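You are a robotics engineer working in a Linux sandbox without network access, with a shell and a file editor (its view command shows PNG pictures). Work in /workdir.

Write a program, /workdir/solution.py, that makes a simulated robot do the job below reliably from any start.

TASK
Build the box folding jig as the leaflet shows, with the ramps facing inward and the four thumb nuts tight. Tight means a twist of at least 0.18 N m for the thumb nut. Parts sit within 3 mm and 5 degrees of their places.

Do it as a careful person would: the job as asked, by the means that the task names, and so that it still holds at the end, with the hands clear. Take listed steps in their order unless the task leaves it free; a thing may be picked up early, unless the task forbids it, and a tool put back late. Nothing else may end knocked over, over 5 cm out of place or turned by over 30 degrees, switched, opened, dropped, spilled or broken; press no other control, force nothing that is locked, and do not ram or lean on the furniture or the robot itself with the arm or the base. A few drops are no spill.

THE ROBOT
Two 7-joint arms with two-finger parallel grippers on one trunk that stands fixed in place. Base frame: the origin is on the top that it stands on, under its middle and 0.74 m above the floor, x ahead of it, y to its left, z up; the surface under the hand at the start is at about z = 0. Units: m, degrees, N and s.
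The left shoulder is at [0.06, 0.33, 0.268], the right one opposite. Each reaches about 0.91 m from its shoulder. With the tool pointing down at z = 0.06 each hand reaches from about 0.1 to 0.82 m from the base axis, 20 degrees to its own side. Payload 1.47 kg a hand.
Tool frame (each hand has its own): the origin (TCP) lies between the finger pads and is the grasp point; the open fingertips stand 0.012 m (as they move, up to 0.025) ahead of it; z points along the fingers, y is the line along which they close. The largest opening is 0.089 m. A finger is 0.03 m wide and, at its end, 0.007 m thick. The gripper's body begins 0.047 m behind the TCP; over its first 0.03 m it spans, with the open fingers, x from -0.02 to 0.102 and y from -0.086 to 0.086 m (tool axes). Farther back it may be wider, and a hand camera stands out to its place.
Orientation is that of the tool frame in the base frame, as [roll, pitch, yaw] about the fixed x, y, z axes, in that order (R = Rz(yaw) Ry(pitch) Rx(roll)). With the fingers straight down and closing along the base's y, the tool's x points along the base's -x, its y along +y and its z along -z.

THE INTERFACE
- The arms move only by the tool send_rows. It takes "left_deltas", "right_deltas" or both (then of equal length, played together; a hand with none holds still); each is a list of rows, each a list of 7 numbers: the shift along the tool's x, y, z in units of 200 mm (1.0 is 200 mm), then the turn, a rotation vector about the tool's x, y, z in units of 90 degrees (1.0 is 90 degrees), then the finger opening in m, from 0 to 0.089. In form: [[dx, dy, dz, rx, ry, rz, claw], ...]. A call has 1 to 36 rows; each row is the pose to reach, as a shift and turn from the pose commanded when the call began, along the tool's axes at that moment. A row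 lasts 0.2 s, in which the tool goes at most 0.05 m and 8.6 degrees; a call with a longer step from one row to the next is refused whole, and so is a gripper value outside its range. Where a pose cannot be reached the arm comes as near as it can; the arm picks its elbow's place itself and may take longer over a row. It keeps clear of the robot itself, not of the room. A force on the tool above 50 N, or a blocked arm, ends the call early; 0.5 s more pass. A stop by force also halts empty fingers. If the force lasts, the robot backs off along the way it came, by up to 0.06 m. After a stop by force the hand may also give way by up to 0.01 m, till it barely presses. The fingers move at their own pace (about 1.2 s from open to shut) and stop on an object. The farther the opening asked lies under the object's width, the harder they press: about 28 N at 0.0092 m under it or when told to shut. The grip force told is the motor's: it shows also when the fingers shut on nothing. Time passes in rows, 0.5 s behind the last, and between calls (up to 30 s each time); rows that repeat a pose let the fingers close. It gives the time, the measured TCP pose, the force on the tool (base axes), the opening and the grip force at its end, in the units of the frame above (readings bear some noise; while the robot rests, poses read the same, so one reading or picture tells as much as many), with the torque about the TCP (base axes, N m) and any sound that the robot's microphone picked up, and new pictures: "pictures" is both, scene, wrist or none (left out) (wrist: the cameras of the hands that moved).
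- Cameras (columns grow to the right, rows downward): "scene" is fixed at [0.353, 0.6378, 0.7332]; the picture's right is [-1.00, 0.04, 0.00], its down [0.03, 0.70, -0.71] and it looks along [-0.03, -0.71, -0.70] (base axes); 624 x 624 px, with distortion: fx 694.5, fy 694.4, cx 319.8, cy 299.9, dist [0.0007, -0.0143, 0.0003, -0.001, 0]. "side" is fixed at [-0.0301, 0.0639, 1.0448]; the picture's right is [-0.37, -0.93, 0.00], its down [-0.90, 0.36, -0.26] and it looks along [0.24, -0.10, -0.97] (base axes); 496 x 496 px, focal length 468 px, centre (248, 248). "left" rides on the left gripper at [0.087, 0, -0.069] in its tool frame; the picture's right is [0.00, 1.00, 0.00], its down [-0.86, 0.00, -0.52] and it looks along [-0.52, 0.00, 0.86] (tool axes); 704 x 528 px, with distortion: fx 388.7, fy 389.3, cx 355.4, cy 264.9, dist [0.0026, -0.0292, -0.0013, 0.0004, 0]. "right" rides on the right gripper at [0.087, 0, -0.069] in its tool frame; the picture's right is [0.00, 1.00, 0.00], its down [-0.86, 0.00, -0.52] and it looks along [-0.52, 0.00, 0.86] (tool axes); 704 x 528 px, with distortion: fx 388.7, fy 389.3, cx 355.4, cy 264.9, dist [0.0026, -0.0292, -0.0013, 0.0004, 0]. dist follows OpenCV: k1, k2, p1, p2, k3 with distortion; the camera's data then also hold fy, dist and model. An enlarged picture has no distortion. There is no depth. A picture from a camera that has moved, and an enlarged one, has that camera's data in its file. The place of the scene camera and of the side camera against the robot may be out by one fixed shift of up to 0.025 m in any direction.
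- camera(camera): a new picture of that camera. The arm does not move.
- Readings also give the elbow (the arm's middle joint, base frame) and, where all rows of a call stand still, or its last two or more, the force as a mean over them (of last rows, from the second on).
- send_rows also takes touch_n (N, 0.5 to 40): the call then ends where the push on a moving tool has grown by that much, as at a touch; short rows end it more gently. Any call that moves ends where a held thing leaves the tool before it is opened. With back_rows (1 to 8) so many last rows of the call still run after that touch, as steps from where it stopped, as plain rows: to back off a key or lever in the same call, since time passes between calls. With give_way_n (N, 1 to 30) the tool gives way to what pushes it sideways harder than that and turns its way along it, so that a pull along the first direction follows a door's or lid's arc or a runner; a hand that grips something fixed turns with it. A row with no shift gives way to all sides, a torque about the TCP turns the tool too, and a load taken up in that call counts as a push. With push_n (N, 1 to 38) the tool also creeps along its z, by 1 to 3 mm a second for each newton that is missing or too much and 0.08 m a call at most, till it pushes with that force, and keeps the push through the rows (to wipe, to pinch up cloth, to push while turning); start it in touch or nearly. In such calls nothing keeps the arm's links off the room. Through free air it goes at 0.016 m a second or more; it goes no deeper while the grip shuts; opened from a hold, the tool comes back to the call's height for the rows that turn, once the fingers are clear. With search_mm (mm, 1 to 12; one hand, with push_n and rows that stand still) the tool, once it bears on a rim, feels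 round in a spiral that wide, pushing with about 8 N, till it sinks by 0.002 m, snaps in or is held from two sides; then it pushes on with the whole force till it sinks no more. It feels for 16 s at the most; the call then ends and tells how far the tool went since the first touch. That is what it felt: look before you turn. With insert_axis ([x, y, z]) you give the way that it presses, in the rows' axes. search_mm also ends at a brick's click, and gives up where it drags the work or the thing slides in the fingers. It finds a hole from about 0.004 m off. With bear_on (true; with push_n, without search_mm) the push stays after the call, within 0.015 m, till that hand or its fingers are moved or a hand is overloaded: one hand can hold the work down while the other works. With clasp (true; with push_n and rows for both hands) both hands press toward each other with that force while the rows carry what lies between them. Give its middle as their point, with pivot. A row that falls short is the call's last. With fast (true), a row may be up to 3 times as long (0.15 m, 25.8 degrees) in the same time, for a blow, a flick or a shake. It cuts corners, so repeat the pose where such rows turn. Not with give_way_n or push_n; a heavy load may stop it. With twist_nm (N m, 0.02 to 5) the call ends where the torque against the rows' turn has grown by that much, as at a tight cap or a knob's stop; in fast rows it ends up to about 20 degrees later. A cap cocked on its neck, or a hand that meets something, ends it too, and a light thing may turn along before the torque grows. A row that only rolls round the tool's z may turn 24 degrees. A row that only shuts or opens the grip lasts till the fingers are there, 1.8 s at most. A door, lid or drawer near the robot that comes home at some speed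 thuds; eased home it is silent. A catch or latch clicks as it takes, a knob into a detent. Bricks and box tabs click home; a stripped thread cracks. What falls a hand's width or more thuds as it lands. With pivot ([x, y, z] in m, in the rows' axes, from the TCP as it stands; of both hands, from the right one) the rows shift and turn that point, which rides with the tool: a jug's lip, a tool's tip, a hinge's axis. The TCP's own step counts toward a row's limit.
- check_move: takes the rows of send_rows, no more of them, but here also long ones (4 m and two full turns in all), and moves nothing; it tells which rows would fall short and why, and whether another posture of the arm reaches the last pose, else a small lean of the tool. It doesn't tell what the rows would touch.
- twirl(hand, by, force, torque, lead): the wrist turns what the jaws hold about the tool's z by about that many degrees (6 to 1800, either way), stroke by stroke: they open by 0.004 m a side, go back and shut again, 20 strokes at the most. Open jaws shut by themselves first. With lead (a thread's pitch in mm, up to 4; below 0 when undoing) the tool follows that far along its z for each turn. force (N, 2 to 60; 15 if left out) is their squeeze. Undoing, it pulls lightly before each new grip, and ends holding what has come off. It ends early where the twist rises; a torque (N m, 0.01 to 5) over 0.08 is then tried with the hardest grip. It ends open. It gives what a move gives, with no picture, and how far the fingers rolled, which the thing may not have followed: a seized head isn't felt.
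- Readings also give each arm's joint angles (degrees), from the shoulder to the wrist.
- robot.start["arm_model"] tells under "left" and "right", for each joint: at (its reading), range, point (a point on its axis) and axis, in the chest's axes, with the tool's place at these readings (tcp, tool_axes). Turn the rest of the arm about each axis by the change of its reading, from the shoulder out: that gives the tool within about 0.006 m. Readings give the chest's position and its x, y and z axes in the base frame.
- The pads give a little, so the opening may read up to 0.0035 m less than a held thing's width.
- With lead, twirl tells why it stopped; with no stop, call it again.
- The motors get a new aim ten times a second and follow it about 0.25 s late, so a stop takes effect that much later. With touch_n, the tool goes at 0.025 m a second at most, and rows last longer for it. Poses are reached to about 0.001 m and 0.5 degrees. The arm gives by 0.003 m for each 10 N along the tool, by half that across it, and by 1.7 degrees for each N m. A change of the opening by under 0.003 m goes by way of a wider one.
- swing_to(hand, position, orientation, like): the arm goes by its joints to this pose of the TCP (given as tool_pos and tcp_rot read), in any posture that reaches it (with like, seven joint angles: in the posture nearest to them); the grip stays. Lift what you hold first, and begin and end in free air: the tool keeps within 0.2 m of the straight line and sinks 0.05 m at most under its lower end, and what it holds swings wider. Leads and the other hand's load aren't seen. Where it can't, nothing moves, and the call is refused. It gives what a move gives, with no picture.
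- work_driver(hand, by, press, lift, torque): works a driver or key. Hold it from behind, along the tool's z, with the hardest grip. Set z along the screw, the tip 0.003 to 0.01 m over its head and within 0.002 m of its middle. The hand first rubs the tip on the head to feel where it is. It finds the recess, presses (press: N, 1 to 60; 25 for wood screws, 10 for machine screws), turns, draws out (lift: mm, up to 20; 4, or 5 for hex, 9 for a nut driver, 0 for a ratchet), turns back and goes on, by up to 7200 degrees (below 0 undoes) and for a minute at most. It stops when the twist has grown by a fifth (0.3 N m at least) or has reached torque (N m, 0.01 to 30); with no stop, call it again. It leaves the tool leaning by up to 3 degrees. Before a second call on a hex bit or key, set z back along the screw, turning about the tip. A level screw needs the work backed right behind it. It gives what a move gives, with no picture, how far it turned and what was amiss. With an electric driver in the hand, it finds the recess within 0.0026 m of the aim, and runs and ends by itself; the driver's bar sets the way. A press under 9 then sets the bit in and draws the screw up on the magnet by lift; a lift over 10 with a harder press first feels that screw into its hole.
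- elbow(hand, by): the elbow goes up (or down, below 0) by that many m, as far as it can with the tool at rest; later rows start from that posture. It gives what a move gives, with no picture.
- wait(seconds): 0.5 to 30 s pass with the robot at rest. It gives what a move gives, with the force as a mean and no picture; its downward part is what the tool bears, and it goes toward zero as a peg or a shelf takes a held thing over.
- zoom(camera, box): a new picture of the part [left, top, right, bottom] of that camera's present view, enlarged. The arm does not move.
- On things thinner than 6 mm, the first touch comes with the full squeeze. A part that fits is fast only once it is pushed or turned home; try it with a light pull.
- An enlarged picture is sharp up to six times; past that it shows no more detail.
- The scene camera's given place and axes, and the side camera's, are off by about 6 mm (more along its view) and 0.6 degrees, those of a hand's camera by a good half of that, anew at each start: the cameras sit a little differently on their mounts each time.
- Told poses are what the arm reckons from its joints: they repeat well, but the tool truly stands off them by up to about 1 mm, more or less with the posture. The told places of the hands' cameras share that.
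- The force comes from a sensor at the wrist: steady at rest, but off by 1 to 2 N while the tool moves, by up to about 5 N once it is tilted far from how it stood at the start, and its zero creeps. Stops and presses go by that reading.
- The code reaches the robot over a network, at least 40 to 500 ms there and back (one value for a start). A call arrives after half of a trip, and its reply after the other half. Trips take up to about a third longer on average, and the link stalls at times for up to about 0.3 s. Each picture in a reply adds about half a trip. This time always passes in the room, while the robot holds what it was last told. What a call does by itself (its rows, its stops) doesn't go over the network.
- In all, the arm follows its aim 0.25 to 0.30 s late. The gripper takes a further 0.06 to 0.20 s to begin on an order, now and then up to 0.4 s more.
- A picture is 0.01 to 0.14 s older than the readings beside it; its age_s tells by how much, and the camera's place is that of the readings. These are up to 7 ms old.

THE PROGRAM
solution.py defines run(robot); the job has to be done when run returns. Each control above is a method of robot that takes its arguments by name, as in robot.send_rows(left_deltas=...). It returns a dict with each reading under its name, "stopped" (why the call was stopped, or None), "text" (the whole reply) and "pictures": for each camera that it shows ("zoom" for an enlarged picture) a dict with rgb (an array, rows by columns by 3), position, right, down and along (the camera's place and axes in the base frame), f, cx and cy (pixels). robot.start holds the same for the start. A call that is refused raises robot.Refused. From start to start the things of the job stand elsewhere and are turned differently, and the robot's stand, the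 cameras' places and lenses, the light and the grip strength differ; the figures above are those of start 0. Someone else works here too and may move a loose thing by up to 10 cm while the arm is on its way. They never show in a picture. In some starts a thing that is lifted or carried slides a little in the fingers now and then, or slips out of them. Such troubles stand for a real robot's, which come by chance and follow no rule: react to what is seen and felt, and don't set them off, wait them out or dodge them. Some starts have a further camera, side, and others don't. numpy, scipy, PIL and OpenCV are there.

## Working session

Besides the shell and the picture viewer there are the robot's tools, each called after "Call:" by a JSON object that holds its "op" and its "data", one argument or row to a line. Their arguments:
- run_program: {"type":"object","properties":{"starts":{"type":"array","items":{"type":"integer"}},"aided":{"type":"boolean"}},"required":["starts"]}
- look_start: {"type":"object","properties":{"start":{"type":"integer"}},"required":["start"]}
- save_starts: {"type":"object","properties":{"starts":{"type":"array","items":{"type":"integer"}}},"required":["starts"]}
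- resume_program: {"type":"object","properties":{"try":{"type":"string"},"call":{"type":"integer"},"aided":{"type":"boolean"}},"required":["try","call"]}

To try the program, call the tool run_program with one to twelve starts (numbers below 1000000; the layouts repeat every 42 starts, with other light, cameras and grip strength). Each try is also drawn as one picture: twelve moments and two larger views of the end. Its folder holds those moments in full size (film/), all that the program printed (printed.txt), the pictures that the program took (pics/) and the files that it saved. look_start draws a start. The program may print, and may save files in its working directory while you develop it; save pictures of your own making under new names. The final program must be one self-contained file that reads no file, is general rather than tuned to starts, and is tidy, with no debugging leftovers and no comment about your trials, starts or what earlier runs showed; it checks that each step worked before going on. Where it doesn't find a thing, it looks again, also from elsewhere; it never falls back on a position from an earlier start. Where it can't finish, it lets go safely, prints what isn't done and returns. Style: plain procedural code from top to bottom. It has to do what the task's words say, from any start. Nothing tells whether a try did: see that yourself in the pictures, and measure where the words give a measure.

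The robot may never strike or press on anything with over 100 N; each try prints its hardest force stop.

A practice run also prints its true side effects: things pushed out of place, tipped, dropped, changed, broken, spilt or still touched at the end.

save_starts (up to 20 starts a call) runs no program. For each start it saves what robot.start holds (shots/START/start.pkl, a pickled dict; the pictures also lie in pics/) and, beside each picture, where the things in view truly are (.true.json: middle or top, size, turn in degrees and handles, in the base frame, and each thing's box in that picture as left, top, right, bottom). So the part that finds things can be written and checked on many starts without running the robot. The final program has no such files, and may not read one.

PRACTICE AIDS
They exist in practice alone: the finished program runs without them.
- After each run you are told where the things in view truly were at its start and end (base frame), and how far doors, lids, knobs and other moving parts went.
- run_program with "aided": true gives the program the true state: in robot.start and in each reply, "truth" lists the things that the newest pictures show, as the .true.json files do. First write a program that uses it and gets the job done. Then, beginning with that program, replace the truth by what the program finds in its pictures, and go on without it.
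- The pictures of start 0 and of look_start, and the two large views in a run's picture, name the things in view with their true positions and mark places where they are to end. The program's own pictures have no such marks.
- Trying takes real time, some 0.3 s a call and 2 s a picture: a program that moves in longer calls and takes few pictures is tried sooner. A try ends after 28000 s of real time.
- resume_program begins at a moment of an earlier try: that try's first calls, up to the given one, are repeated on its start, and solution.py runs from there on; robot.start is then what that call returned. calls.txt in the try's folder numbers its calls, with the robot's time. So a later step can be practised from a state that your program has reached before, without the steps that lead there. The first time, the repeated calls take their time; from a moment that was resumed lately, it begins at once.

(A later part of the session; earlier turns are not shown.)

```bash
cd /workdir && cat src/3_seeing.py src/4_finding.py
```

```text
# ---------------------------------------------------------------- pictures

def finger_solids(opening, margin=0.0):
    points = finger_points(opening).reshape(2, -1, 3)
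    return [solid(np.vstack([finger + margin * np.array(step) for step in product((-1, 1), repeat=3)]))
            for finger in points]


def camera_of(job, view):
    return view.told @ job.mounts[view.hand]


def project(job, view, points):
    """Pixels and depths of points in a view."""
    local = apply(inverse(camera_of(job, view)), points)
    return local[..., :2] / np.maximum(local[..., 2:], 5) * view.focal + view.centre, local[..., 2]


def sight_lines(job, view, pixels):
    """Rays through pixels, scaled to a depth of 1."""
    flat = (np.asarray(pixels, float) - view.centre) / view.focal
    return np.concatenate([flat, np.ones_like(flat[..., :1])], axis=-1) @ camera_of(job, view)[:3, :3].T


def sample(image, pixels):
    """Values of an image at a table of pixels; zero outside it."""
    return cv2.remap(image, np.clip(pixels, -9, 9999).astype(np.float32), None, cv2.INTER_LINEAR)


def paint(job, view, solids):
    """Mask of the pixels that the solids cover."""
    mask = np.zeros(view.rgb.shape[:2], np.uint8)
    for corners, _ in solids:
        pixels, depths = project(job, view, corners)
        if depths.min() < 10 < depths.max():
            pixels, depths = project(job, view, np.linspace(corners[:, None], corners[None], 30))
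        if depths.max() > 10:
            hull = cv2.convexHull((16 * pixels[depths > 10]).round().astype(np.int32))
            cv2.fillConvexPoly(mask, hull, 1, shift=4)
    return mask


def grown(mask, pixels):
    kernel = cv2.getStructuringElement(cv2.MORPH_ELLIPSE, (2 * abs(pixels) + 1,) * 2)
    return (cv2.dilate if pixels > 0 else cv2.erode)(mask.astype(np.uint8), kernel)


def take_view(job, hand):
    """A picture of a hand's camera without its distortion, and what the robot hides in it."""
    picture = call(job, "camera", camera=hand)["pictures"][hand]
    focal = np.array([picture["f"], picture.get("fy", picture["f"])])
    centre = np.array([picture["cx"], picture["cy"]]) - 0.5
    lens = np.array([(focal[0], 0, centre[0]), (0, focal[1], centre[1]), (0, 0, 1)])
    layers = np.dstack([picture["rgb"], np.ones(picture["rgb"].shape[:2])]).astype(np.float32)
    layers = cv2.undistort(layers, lens, np.array(picture.get("dist", np.zeros(5)), float))
    told = frame(1000 * np.array(picture["position"]))
    told[:3, :3] = Rotation.from_matrix(np.c_[picture["right"], picture["down"], picture["along"]]).as_matrix()
    view = SimpleNamespace(hand=hand, rgb=layers[..., :3].copy(), focal=focal, centre=centre, told=told,
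                           clear=(layers[..., 3] > 0.99).astype(np.uint8), load=held_by(job, hand))
    fingers = finger_solids(opening_of(job, hand), 0.3 if view.load else 1.5)
    view.fingers = placed(fingers, tool_pose(job, hand))
    for arm, count in ((hand, WRIST - 1), (OTHER[hand], None)):
        centres, radii = arm_balls(job.arms[arm], posture_of(job, arm))
        for pixel, depth, radius in zip(*project(job, view, centres[0, :count]), radii):
            if depth > 2 * radius and not view.load:
                cv2.circle(view.clear, pixel.astype(int).tolist(), int(focal[0] * radius / depth), 0, -1)
    levels = np.log(cv2.GaussianBlur(view.rgb, (0, 0), 0.8) + 8)
    view.tones = np.dstack([levels[..., :2] - levels[..., 1:], levels.mean(2)])
    tones = view.tones[::6, ::6].reshape(-1, 3)
    greys = tones[(np.abs(tones - (0.06, 0.1, 4.85)) < (0.11, 0.17, 0.65)).all(1)]
    if len(job.casts[hand]) < 6 and len(greys) > 50:
        job.casts[hand].append(np.median(greys[greys[:, 2] >= np.median(greys[:, 2])], axis=0))
    return view


# Outlines of the colours in the plane of log(red / green) and log(green / blue), with the table at 0.
HUES = {"base": ((0.08, -0.05), (0.27, 0), (0.5, 0.42), (0.36, 0.42), (0.09, 0.1)),
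        "long fence": ((0.075, 0.14), (0.15, 0.16), (0.4, 0.45), (0.38, 0.7), (0.2, 1.15), (0.075, 1.15)),
        "short fence": ((0.22, -0.1), (2, -0.1), (2, 0.8), (0.7, 0.8)),
        "clamp": ((0.08, -0.16), (-0.22, -0.07), (-0.34, 0.1), (-2, 0.1), (-2, -2), (0.08, -2)),
        "nut": ((-0.04, 0.56), (0.08, 0.42), (0.2, 0.45), (0.55, 0.85), (0.55, 3), (-0.04, 3)),
        "board": ((-0.085, -0.07), (-0.085, 0.25), (-0.17, 0.75), (-0.34, 0.75), (-0.3, -0.07)),
        "ground": ((-0.3, -0.1), (0.27, -0.1), (0.5, 0.42), (0.1, 0.5), (0, 0.8), (-0.34, 0.8)),
        "wall": ((-0.05, 0.7), (-0.05, 3), (-0.5, 3), (-0.5, 0.7))}


def colour_map(job, view, colour, screens=()):
    """Near 1 where the view shows that colour, near -1 where it shows another, 0 where it cannot tell."""
    tones = view.tones - np.median(job.casts[view.hand] or [(0.06, 0.1, 5.2)], axis=0).astype(np.float32)
    known = view.clear & (1 - paint(job, view, view.fingers + list(screens)))
    if colour == "leaflet":
        paper = cv2.morphologyEx(tones[..., 2], cv2.MORPH_CLOSE, np.ones((121, 121), np.uint8))
        return np.clip((paper - tones[..., 2] - 0.25) * 8, -1, 1) * known
    chart = np.zeros((400, 400), np.float32)
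    cv2.fillPoly(chart, [(100 * np.array(HUES[colour]) + 120).round().astype(np.int32)], 1)
    share = sample(cv2.GaussianBlur(chart, (0, 0), 2), np.clip(100 * tones[..., :2] + 120, 5, 300))
    if colour == "nut":
        glare = view.rgb[..., 1] > 0.9 * np.percentile(view.rgb[::3, ::3, 1], 99.9)
        share[glare] = np.where(tones[glare, 1] > 0.17, 1, 0.5)
    return (2 * share - 1) * (known & (view.rgb[..., 2] < 240)) * np.clip(3 * (tones[..., 2] + 2.1), 0, 1)


def hidden(eye, points, solids):
    """Which points lie behind or inside the solids, seen from the eye."""
    rays, covered = points - eye, np.zeros(len(points), bool)
    for _, planes in solids:
        height, slope = planes[:, :3] @ eye + planes[:, 3] + 0.15, rays @ planes[:, :3].T
        crossing = -height / np.where(np.abs(slope) < 1e-9, 1e-9, slope)
        enters, leaves = np.where(slope < 0, crossing, 0), np.where(slope < 0, 1, crossing)
        covered |= enters.max(1, initial=0) < leaves.min(1, initial=1)
    return covered


def visible_edges(job, view, kind, pose, screens):
    """Points and directions of a shape's edges that a view shows, in the shape's own frame."""
    model, eye = SHAPES[kind], camera_of(job, view)[:3, 3]
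    own_eye, edges = apply(inverse(pose), eye), [model.edges]
    for x, y, radius, foot, top in model.posts:
        bearing = np.arctan2(own_eye[1] - y, own_eye[0] - x)
        opening = np.arccos(min(1, radius / np.hypot(own_eye[0] - x, own_eye[1] - y)))
        for angle in (bearing - opening, bearing + opening):
            rim = (x + radius * np.cos(angle), y + radius * np.sin(angle))
            edges.append(edge((*rim, foot), (*rim, top), step=1))
    edges = np.vstack(edges)
    edges = edges[np.abs((unit(edges[:, :3] - own_eye) * edges[:, 3:]).sum(1)) < 0.97]
    points = apply(pose, edges[:, :3])
    pixels, depths = project(job, view, points)
    around = pixels[:, None] + 4 * np.array(CORNERS)
    shown = (depths > 30) & sample(view.clear, around).all(1)
    return edges[shown][~hidden(eye, points[shown], placed(model.solids, pose) + view.fingers + screens)]


def measure_edges(job, view, edges, pose, reach):
    """For each edge point: pixels to the nearest clear edge in the picture, its strength, and the
    direction in space in which a shift moves the point across the edge (in pixels for each mm)."""
    camera, points = camera_of(job, view), apply(pose, edges[:, :3])
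    pixels, depths = project(job, view, points)
    along = unit(project(job, view, points + edges[:, 3:] @ pose[:3, :3].T)[0] - pixels)
    across = along[:, ::-1] * [1, -1]
    offsets = np.arange(-reach - 1.25, reach + 1.3, 0.5)
    line = pixels[:, None] + offsets[:, None] * across[:, None]
    profile = sum(sample(view.rgb, line + side * along[:, None]) for side in (-1.2, 0, 1.2)) / 3
    change = profile[:, 3:] - profile[:, :-3]
    slope = np.linalg.norm(2 * change - change.mean(2, keepdims=True), axis=2)
    slope /= profile.mean((1, 2))[:, None] + 60
    before, here, after = slope[:, :-2], slope[:, 1:-1], slope[:, 2:]
    places = offsets[1:-4] + 0.75 + 0.25 * (after - before) / np.maximum(2 * here - before - after, 1e-6)
    strength = np.where((here > before) & (here >= after), here ** 2 / (here ** 2 + 0.1 ** 2), 0)
    best = np.arange(len(edges)), (strength / (1 + (places / reach) ** 2)).argmax(1)
    normals = np.c_[across * view.focal, -(across * (pixels - view.centre)).sum(1)] / depths[:, None]
    return np.clip(places[best], -reach, reach), strength[best], normals @ camera[:3, :3].T


def levers_about(pose, points, normals):
    """How edge points move across their edges with a shift and turn in the axes of a pose."""
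    normals = normals @ pose[:3, :3]
    return np.c_[normals, np.radians(np.cross(apply(inverse(pose), points), normals))]


def fit(job, views, kind, guess, slack, screens=(), reaches=(5, 4, 3, 2, 2), axes=np.eye(4)):
    """Moves a shape, within the slack along the axes, till its edges lie on those in the views.
    Returns the pose and the share of its edges that were found."""
    model, pose, support = SHAPES[kind], guess, 0.0
    middle = frame(model.middle)
    middle[:3, :3] = guess[:3, :3].T @ axes[:3, :3]
    stiffness = 1 / np.square(slack)
    for reach in reaches:
        pull = difference(pose @ middle, guess @ middle) * stiffness
        matrix, found = np.diag(stiffness), [np.zeros(5)]
        for view in views:
            edges = visible_edges(job, view, kind, pose, list(screens))
            if len(edges):
                misses, strength, normals = measure_edges(job, view, edges, pose, reach)
                levers = levers_about(pose @ middle, apply(pose, edges[:, :3]), normals)
                scatter = 0.3 * reach + model.roughness * np.linalg.norm(normals, axis=1)
                agreement = strength / (1 + (misses / (1.5 * scatter)) ** 2) ** 2
                weighted = levers.T * agreement * strength / (3 * scatter ** 2)
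                matrix, pull = matrix + weighted @ levers, pull + weighted @ misses
                found.append(agreement)
        step = frame(*np.linalg.solve(matrix, pull).reshape(2, 3))
        pose, support = pose @ middle @ step @ inverse(middle), np.concatenate(found).mean()
    return pose, support


# ---------------------------------------------------------------- finding things

CELL = 6.0
TABLE = np.dstack(np.meshgrid(np.arange(-90, 930, CELL), np.arange(-1050, 900, CELL), indexing="ij"))
LEVEL = (20, 20, 0.05, 0.01, 0.01, 5)
LOOSE = (4, 4, 4, 9, 9, 9)
NUT_LEANS = ((23, 16), (20, 29), (17, 40))


def table_map(job, views, maps, height):
    """What the views' colour maps say about each cell of a level plane."""
    seen = np.array([sample(image, project(job, view, np.dstack([TABLE, np.full(TABLE.shape[:2], height)]))[0])
                     for view, image in zip(views, maps)])
    return seen.sum(0) / (np.abs(seen).sum(0) + 0.2)


def marks_of(kind):
    """Points of a large thing, and whether its own colour is expected there."""
    if kind == "leaflet":
        points = np.array(list(product(range(15, 305, 14), range(-203, 204, 14), [0])), float)
        drawings = np.array(DRAWINGS)
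        inked = (np.linalg.norm((points[:, None, :2] - drawings[:, :2]) / drawings[:, 2:], axis=2) < 1).any(1)
        return apply(SHEET, points), inked
    size = SHAPES[kind].solids[0][0].max(0)
    points = np.array(list(product(*[np.arange(-half - 10, half + 11, 20) for half in size[:2]], size[2:])))
    on_paper = (np.abs(points[:, :2]) < (81, 61)).all(1) & (kind == "base")
    return points, (np.abs(points) <= size).all(1) & ~on_paper


def sweep(job, views, kind, yaws, count=1):
    """Poses of the base, the boards or the leaflet, tried at every place and turn on the table."""
    points, coloured = marks_of(kind)
    weights = np.where(coloured, 0.5 / coloured.sum(), -0.5 / (~coloured).sum()).astype(np.float32)
    maps = [colour_map(job, view, kind) for view in views]
    layers = {height: np.pad(table_map(job, views, maps, height), 50) for height in set(points[:, 2])}
    rows, columns = TABLE.shape[:2]
    scores = np.zeros((len(yaws), rows, columns), np.float32)
    for score, yaw in zip(scores, yaws):
        cells = (apply(spin(yaw), points)[:, :2] / CELL).round().astype(int) + 50
        for (row, column), height, weight in zip(cells, points[:, 2], weights):
            score += weight * layers[height][row:row + rows, column:column + columns]
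    poses = []
    for _ in range(count):
        turn, row, column = np.unravel_index(scores.argmax(), scores.shape)
        if scores.max() > 0.33:
            guess = frame((*TABLE[row, column], 0), (0, 0, yaws[turn]))
            poses.append(fit(job, views, kind, guess, LEVEL, reaches=(9, 7, 5, 4, 3, 2))[0])
            scores[:, np.linalg.norm(TABLE - TABLE[row, column], axis=2) < 170] = 0
    return poses


def find_walls(job, views):
    """The walls ahead and to the left begin where their green meets the table."""
    green = table_map(job, views, [colour_map(job, view, "wall") for view in views], 0)
    for axis, stretch in ((0, np.abs(TABLE[..., 1]) < 600), (1, np.abs(TABLE[..., 0] - 350) < 300)):
        beyond = np.cumsum(((green + 0.3 * np.abs(green)) * stretch).sum(1 - axis)[::-1])
        if beyond.max() > 60:
            job.corner[axis] = TABLE[-1, -1, axis] - CELL * beyond.argmax() - 8


def resting(kind, roll):
    """A part rolled about its x, lying on the plane z = 0 with its middle over the origin."""
    pose = frame(turn=(roll, 0, 0))
    return frame(-np.r_[middle_of(kind, pose)[:2], apply(pose, SHAPES[kind].corners)[:, 2].min()]) @ pose


def middle_of(kind, pose):
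    return apply(pose, SHAPES[kind].middle)


def slabs(job):
    return job.boards + placed(SHAPES["base"].solids[:1], raised(job.base, 1.3))


def ground_at(job, points):
    """Height of the table, a board or the base under points."""
    plan = np.asarray(points)[..., :2]
    heights = [corners[:, 2].max() * ((plan @ planes[:, :2].T + planes[:, 2:] @ (BOARD_TOP / 2, 1)).max(-1) < 0)
               for corners, planes in slabs(job)]
    return np.max(heights, axis=0)


def lying_poses(job, kind, point):
    """The ways in which a part may lie flat at a point."""
    rolls = {"clamp": (0, -90), "nut": (0, 90, 180)}.get(kind, (0, 90, -90, 180))
    place = frame((point[0], point[1], ground_at(job, point)))
    return [place @ spin(yaw) @ resting(kind, roll) for roll in rolls
            for yaw in range(0, 1 if kind == "nut" and roll != 90 else 360, 10)]


def tipped_poses(job, kind, pose):
    """A part that lies across the rim of a board or of the base may have tipped over it."""
    points, poses = apply(pose, SHAPES[kind].edges[:, :3]), []
    for corners, planes in slabs(job):
        sides, top = planes[np.abs(planes[:, 2]) < 0.5], corners[:, 2].max()
        outside = points @ sides[:, :3].T + sides[:, 3]
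        if outside.max(1).min() < 2 and outside.max() > top:
            *outward, offset = sides[outside.max(0).argmax()]
            rim = frame(np.multiply(outward, -offset) + (0, 0, top))
            level = raised(pose, top - points[:, 2].min())
            poses.append(level)
            slope = np.degrees(np.arcsin(top / max(outside.max() - 2, 1.35 * top)))
            for overhang, angle in NUT_LEANS if kind == "nut" else [(outside.max() - 2, slope)]:
                tip = frame(turn=angle * np.cross((0, 0, 1), outward))
                poses.append(rim @ tip @ inverse(rim) @ frame(np.multiply(outward, overhang - outside.max())) @ level)
    return poses


def levelled(job, kind, pose):
    """A part that seems to lie almost flat on even ground does lie flat."""
    axis = np.abs(pose[2, :3]).argmax()
    lean = np.degrees(np.cross(pose[:3, axis] * np.sign(pose[2, axis]), (0, 0, 1)))
    middle = middle_of(kind, pose)
    flat = frame(middle, lean) @ frame(-middle) @ pose
    points = apply(flat, SHAPES[kind].edges[:, :3])
    sunk = ground_at(job, points).max() - points[:, 2].min()
    sway = np.abs(points - apply(pose, SHAPES[kind].edges[:, :3])).max()
    return raised(flat, sunk) if abs(sunk) < 4 and sway < 2 else pose


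def on_level(job, view, pixel, height):
    eye, ray = camera_of(job, view)[:3, 3], sight_lines(job, view, pixel)
    return eye + ray * (height - eye[2]) / min(ray[2], -0.05)


def slide_to_colour(job, view, image, kind, pose, leeway):
    """Shifts a part sideways, by up to the leeway, to where it covers most of its colour."""
    shadow = paint(job, view, placed(SHAPES[kind].solids, pose))
    if not shadow.any():
        return -np.inf, pose
    middle = middle_of(kind, pose)
    pixel, depth = project(job, view, middle)
    reach = int(leeway * view.focal[0] / max(depth, 80))
    left, top, width, height = cv2.boundingRect(shadow)
    shadow = np.pad(shadow[top:top + height, left:left + width], 3)
    window = cv2.warpAffine(image, np.array([(1.0, 0, reach + 3 - left), (0, 1, reach + 3 - top)]),
                            (width + 2 * reach + 6, height + 2 * reach + 6), flags=cv2.INTER_NEAREST)
    scores = cv2.matchTemplate(window, (1.3 * shadow - 0.3 * grown(shadow, 3)).astype(np.float32), cv2.TM_CCORR)
    _, score, _, spot = cv2.minMaxLoc(scores)
    shift = on_level(job, view, pixel + spot - reach, middle[2]) - on_level(job, view, pixel, middle[2])
    return score, frame(shift) @ pose


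def colour_shares(job, views, maps, kind, pose):
    """Means of the colour maps inside a part's outline and just around it."""
    inside, around = [], []
    for view, image in zip(views, maps):
        shadow = paint(job, view, placed(SHAPES[kind].solids, pose))
        inside.append(image[grown(shadow, -1) > 0])
        around.append(image[grown(shadow, 6) > grown(shadow, 2)])
    return [values.sum() / (np.abs(values).sum() + 40) for values in map(np.concatenate, (inside, around))]


def in_sight(job, view, point):
    pixel, depth = project(job, view, point)
    return (depth > 40 and sample(view.clear, pixel[None, None]).all()
            and not hidden(camera_of(job, view)[:3, 3], point[None], view.fingers + job.leaflet + TRUNK)[0])


def screens_for(job, views, point, without=None):
    """The known things that may stand between the views and what lies near a point."""
    lines = np.array([np.linspace(camera_of(job, view)[:3, 3], point, 20) for view in views]).reshape(1, -1, 3)
    return [body for body in obstacles(job, without)
            if body[0][:, 2].max() > BOARD_TOP + 1 and gap_to([body], lines, 80)[0] < 0]


def lookalikes(job, part):
    """The things that show a part's colour without being that part."""
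    return job.leaflet + [body for other in job.parts if other.kind == part.kind and other is not part
                          for body in placed(SHAPES[other.kind].solids, pose_of(job, other))]


def locate(job, views, part, guesses, leeway, slack=LOOSE, axes=np.eye(4)):
    """The pose near one of the guesses that fits the views best, and from 0 to 1 how well."""
    kind = part.kind
    screens = screens_for(job, views, middle_of(kind, guesses[0]), part)
    maps = [colour_map(job, view, kind, [] if part.hand else lookalikes(job, part)) for view in views]
    slid = sorted((slide_to_colour(job, views[0], maps[0], kind, guess, leeway) for guess in guesses),
                  key=lambda result: -result[0])
    starts, results, spacing = [], [], 4 if part.hand else 22
    for score, start in slid:
        if len(starts) < 7 and score >= 0.6 * slid[0][0] and all(apart(start, other)[1] > spacing for other in starts):
            starts.append(start)
    if not part.hand and part.seat is None:
        flat = [start for _, start in slid if abs(start[2, 2]) > 0.99][:3] if kind == "nut" else starts[:5]
        starts += [slide_to_colour(job, views[0], maps[0], kind, tipped, 8)[1]
                   for start in flat for tipped in tipped_poses(job, kind, start)]
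    for start in guesses[:1] + starts:
        reaches = (12, 9, 7) * bool(part.hand) + (5, 4, 3, 2, 2)
        pose, support = fit(job, views, kind, start, slack, screens, reaches, axes)
        inside, around = colour_shares(job, views, maps, kind, pose)
        surprise = 0.02 * bool(results) + 0.05 * (kind != "nut" and tilt_of(pose) > 150)
        faint_boss = 0.06 * (kind == "nut" and (inverse(pose) @ camera_of(job, views[0]))[2, 3] < 0)
        results.append((pose, 0.6 * support + 0.3 * inside - 0.1 * around - surprise + faint_boss))
    return max(results, key=lambda result: result[1])


def coloured_spots(job, view, kind):
    """Places where a view shows a patch of a part's colour, of about its size, that nothing known explains."""
    known = [body for part in job.parts for body in placed(SHAPES[part.kind].solids, pose_of(job, part))]
    unexplained = (colour_map(job, view, kind) > 0.2) & (grown(paint(job, view, known + job.leaflet), 3) == 0)
    _, _, stats, centres = cv2.connectedComponentsWithStats(grown(grown(unexplained, -2), 2))
    spots, size = [], np.ptp(SHAPES[kind].corners, axis=0)
    for pixels, centre in zip(stats[1:, 4], centres[1:]):
        spot = on_level(job, view, centre, size[2] / 2 + 5)
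        spot = on_level(job, view, centre, size[2] / 2 + ground_at(job, spot))
        share = pixels * (project(job, view, spot)[1] / view.focal[0]) ** 2 / (size[0] * size[1])
        if 0.25 < share < 5 and (TABLE[0, 0] < spot[:2]).all() and (spot[:2] < TABLE[-1, -1]).all():
            spots.append((min(share, 1) - np.linalg.norm(centre - view.centre) / 600, spot, view))
    return spots


def free_seats(job, kind):
    taken = [part.seat for part in job.parts if part.kind == kind]
    return [seat for seat in range(PARTS[kind]) if seat not in taken]


def seat_poses(job, kind):
    return [job.base @ SEATS[kind][seat] for seat in free_seats(job, kind)]


def sits_in(job, kind, pose, seat):
    """Whether a pose is that of a seat; a nut may have any turn and be anywhere on its thread."""
    step = difference(job.base @ SEATS[kind][seat], pose)
    if kind == "nut":
        return np.linalg.norm(step[:2]) < 9 and -THREAD_LENGTH - 9 < step[2] < 4.5 and tilt_of(pose) < 15
    return np.linalg.norm(step[:3]) < 3 and np.linalg.norm(step[3:]) < 4.5


def forget(job, part):
    job.last_seen, job.just_lost = middle_of(part.kind, pose_of(job, part)), True
    job.parts = [other for other in job.parts if other is not part]


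def overlap(job, first, second):
    """Whether two parts claim the same space."""
    points = apply(pose_of(job, first), (SHAPES[first.kind].edges[:, :3] + SHAPES[first.kind].middle) / 2)
    return gap_to(placed(SHAPES[second.kind].solids, pose_of(job, second)), points[None])[0] < -2


def find_parts(job, views, kind):
    """Adds the parts of a kind that the views show and that are not known yet."""
    tried = []
    for _ in range(3 * PARTS[kind] + 4):
        spots = [entry for view in views for entry in coloured_spots(job, view, kind)
                 if sum(np.linalg.norm(entry[1] - spot) < 25 and 1 + (seen is view) for spot, seen in tried) < 2]
        if not spots:
            break
        _, spot, view = max(spots, key=lambda entry: entry[0])
        tried.append((spot, view))
        part = SimpleNamespace(kind=kind, hand=None, seat=None, tight=False, misses=0, skew=0, skews=0)
        part.views = [view] + [other for other in views if other is not view and in_sight(job, other, spot)][:3]
        seats = [seat for seat in seat_poses(job, kind) if np.linalg.norm(middle_of(kind, seat) - spot) < 60]
        pose, part.quality = locate(job, part.views, part, seats + lying_poses(job, kind, spot), 35)
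        part.seat = next((seat for seat in free_seats(job, kind) if sits_in(job, kind, pose, seat)), None)
        part.pose = levelled(job, kind, pose) if part.seat is None else SEATS[kind][part.seat]
        ground = [colour_map(job, seen, "ground", screens_for(job, [seen], spot)) for seen in part.views]
        rivals = [other for other in job.parts if overlap(job, part, other)]
        plausible = ground_at(job, spot) > DECK or colour_shares(job, part.views, ground, kind, pose)[1] > 0.5
        if (part.quality > 0.42 and plausible
                and all(other.seat is None and other.quality < part.quality for other in rivals)):
            job.parts = [other for other in job.parts if all(other is not rival for rival in rivals)] + [part]
```

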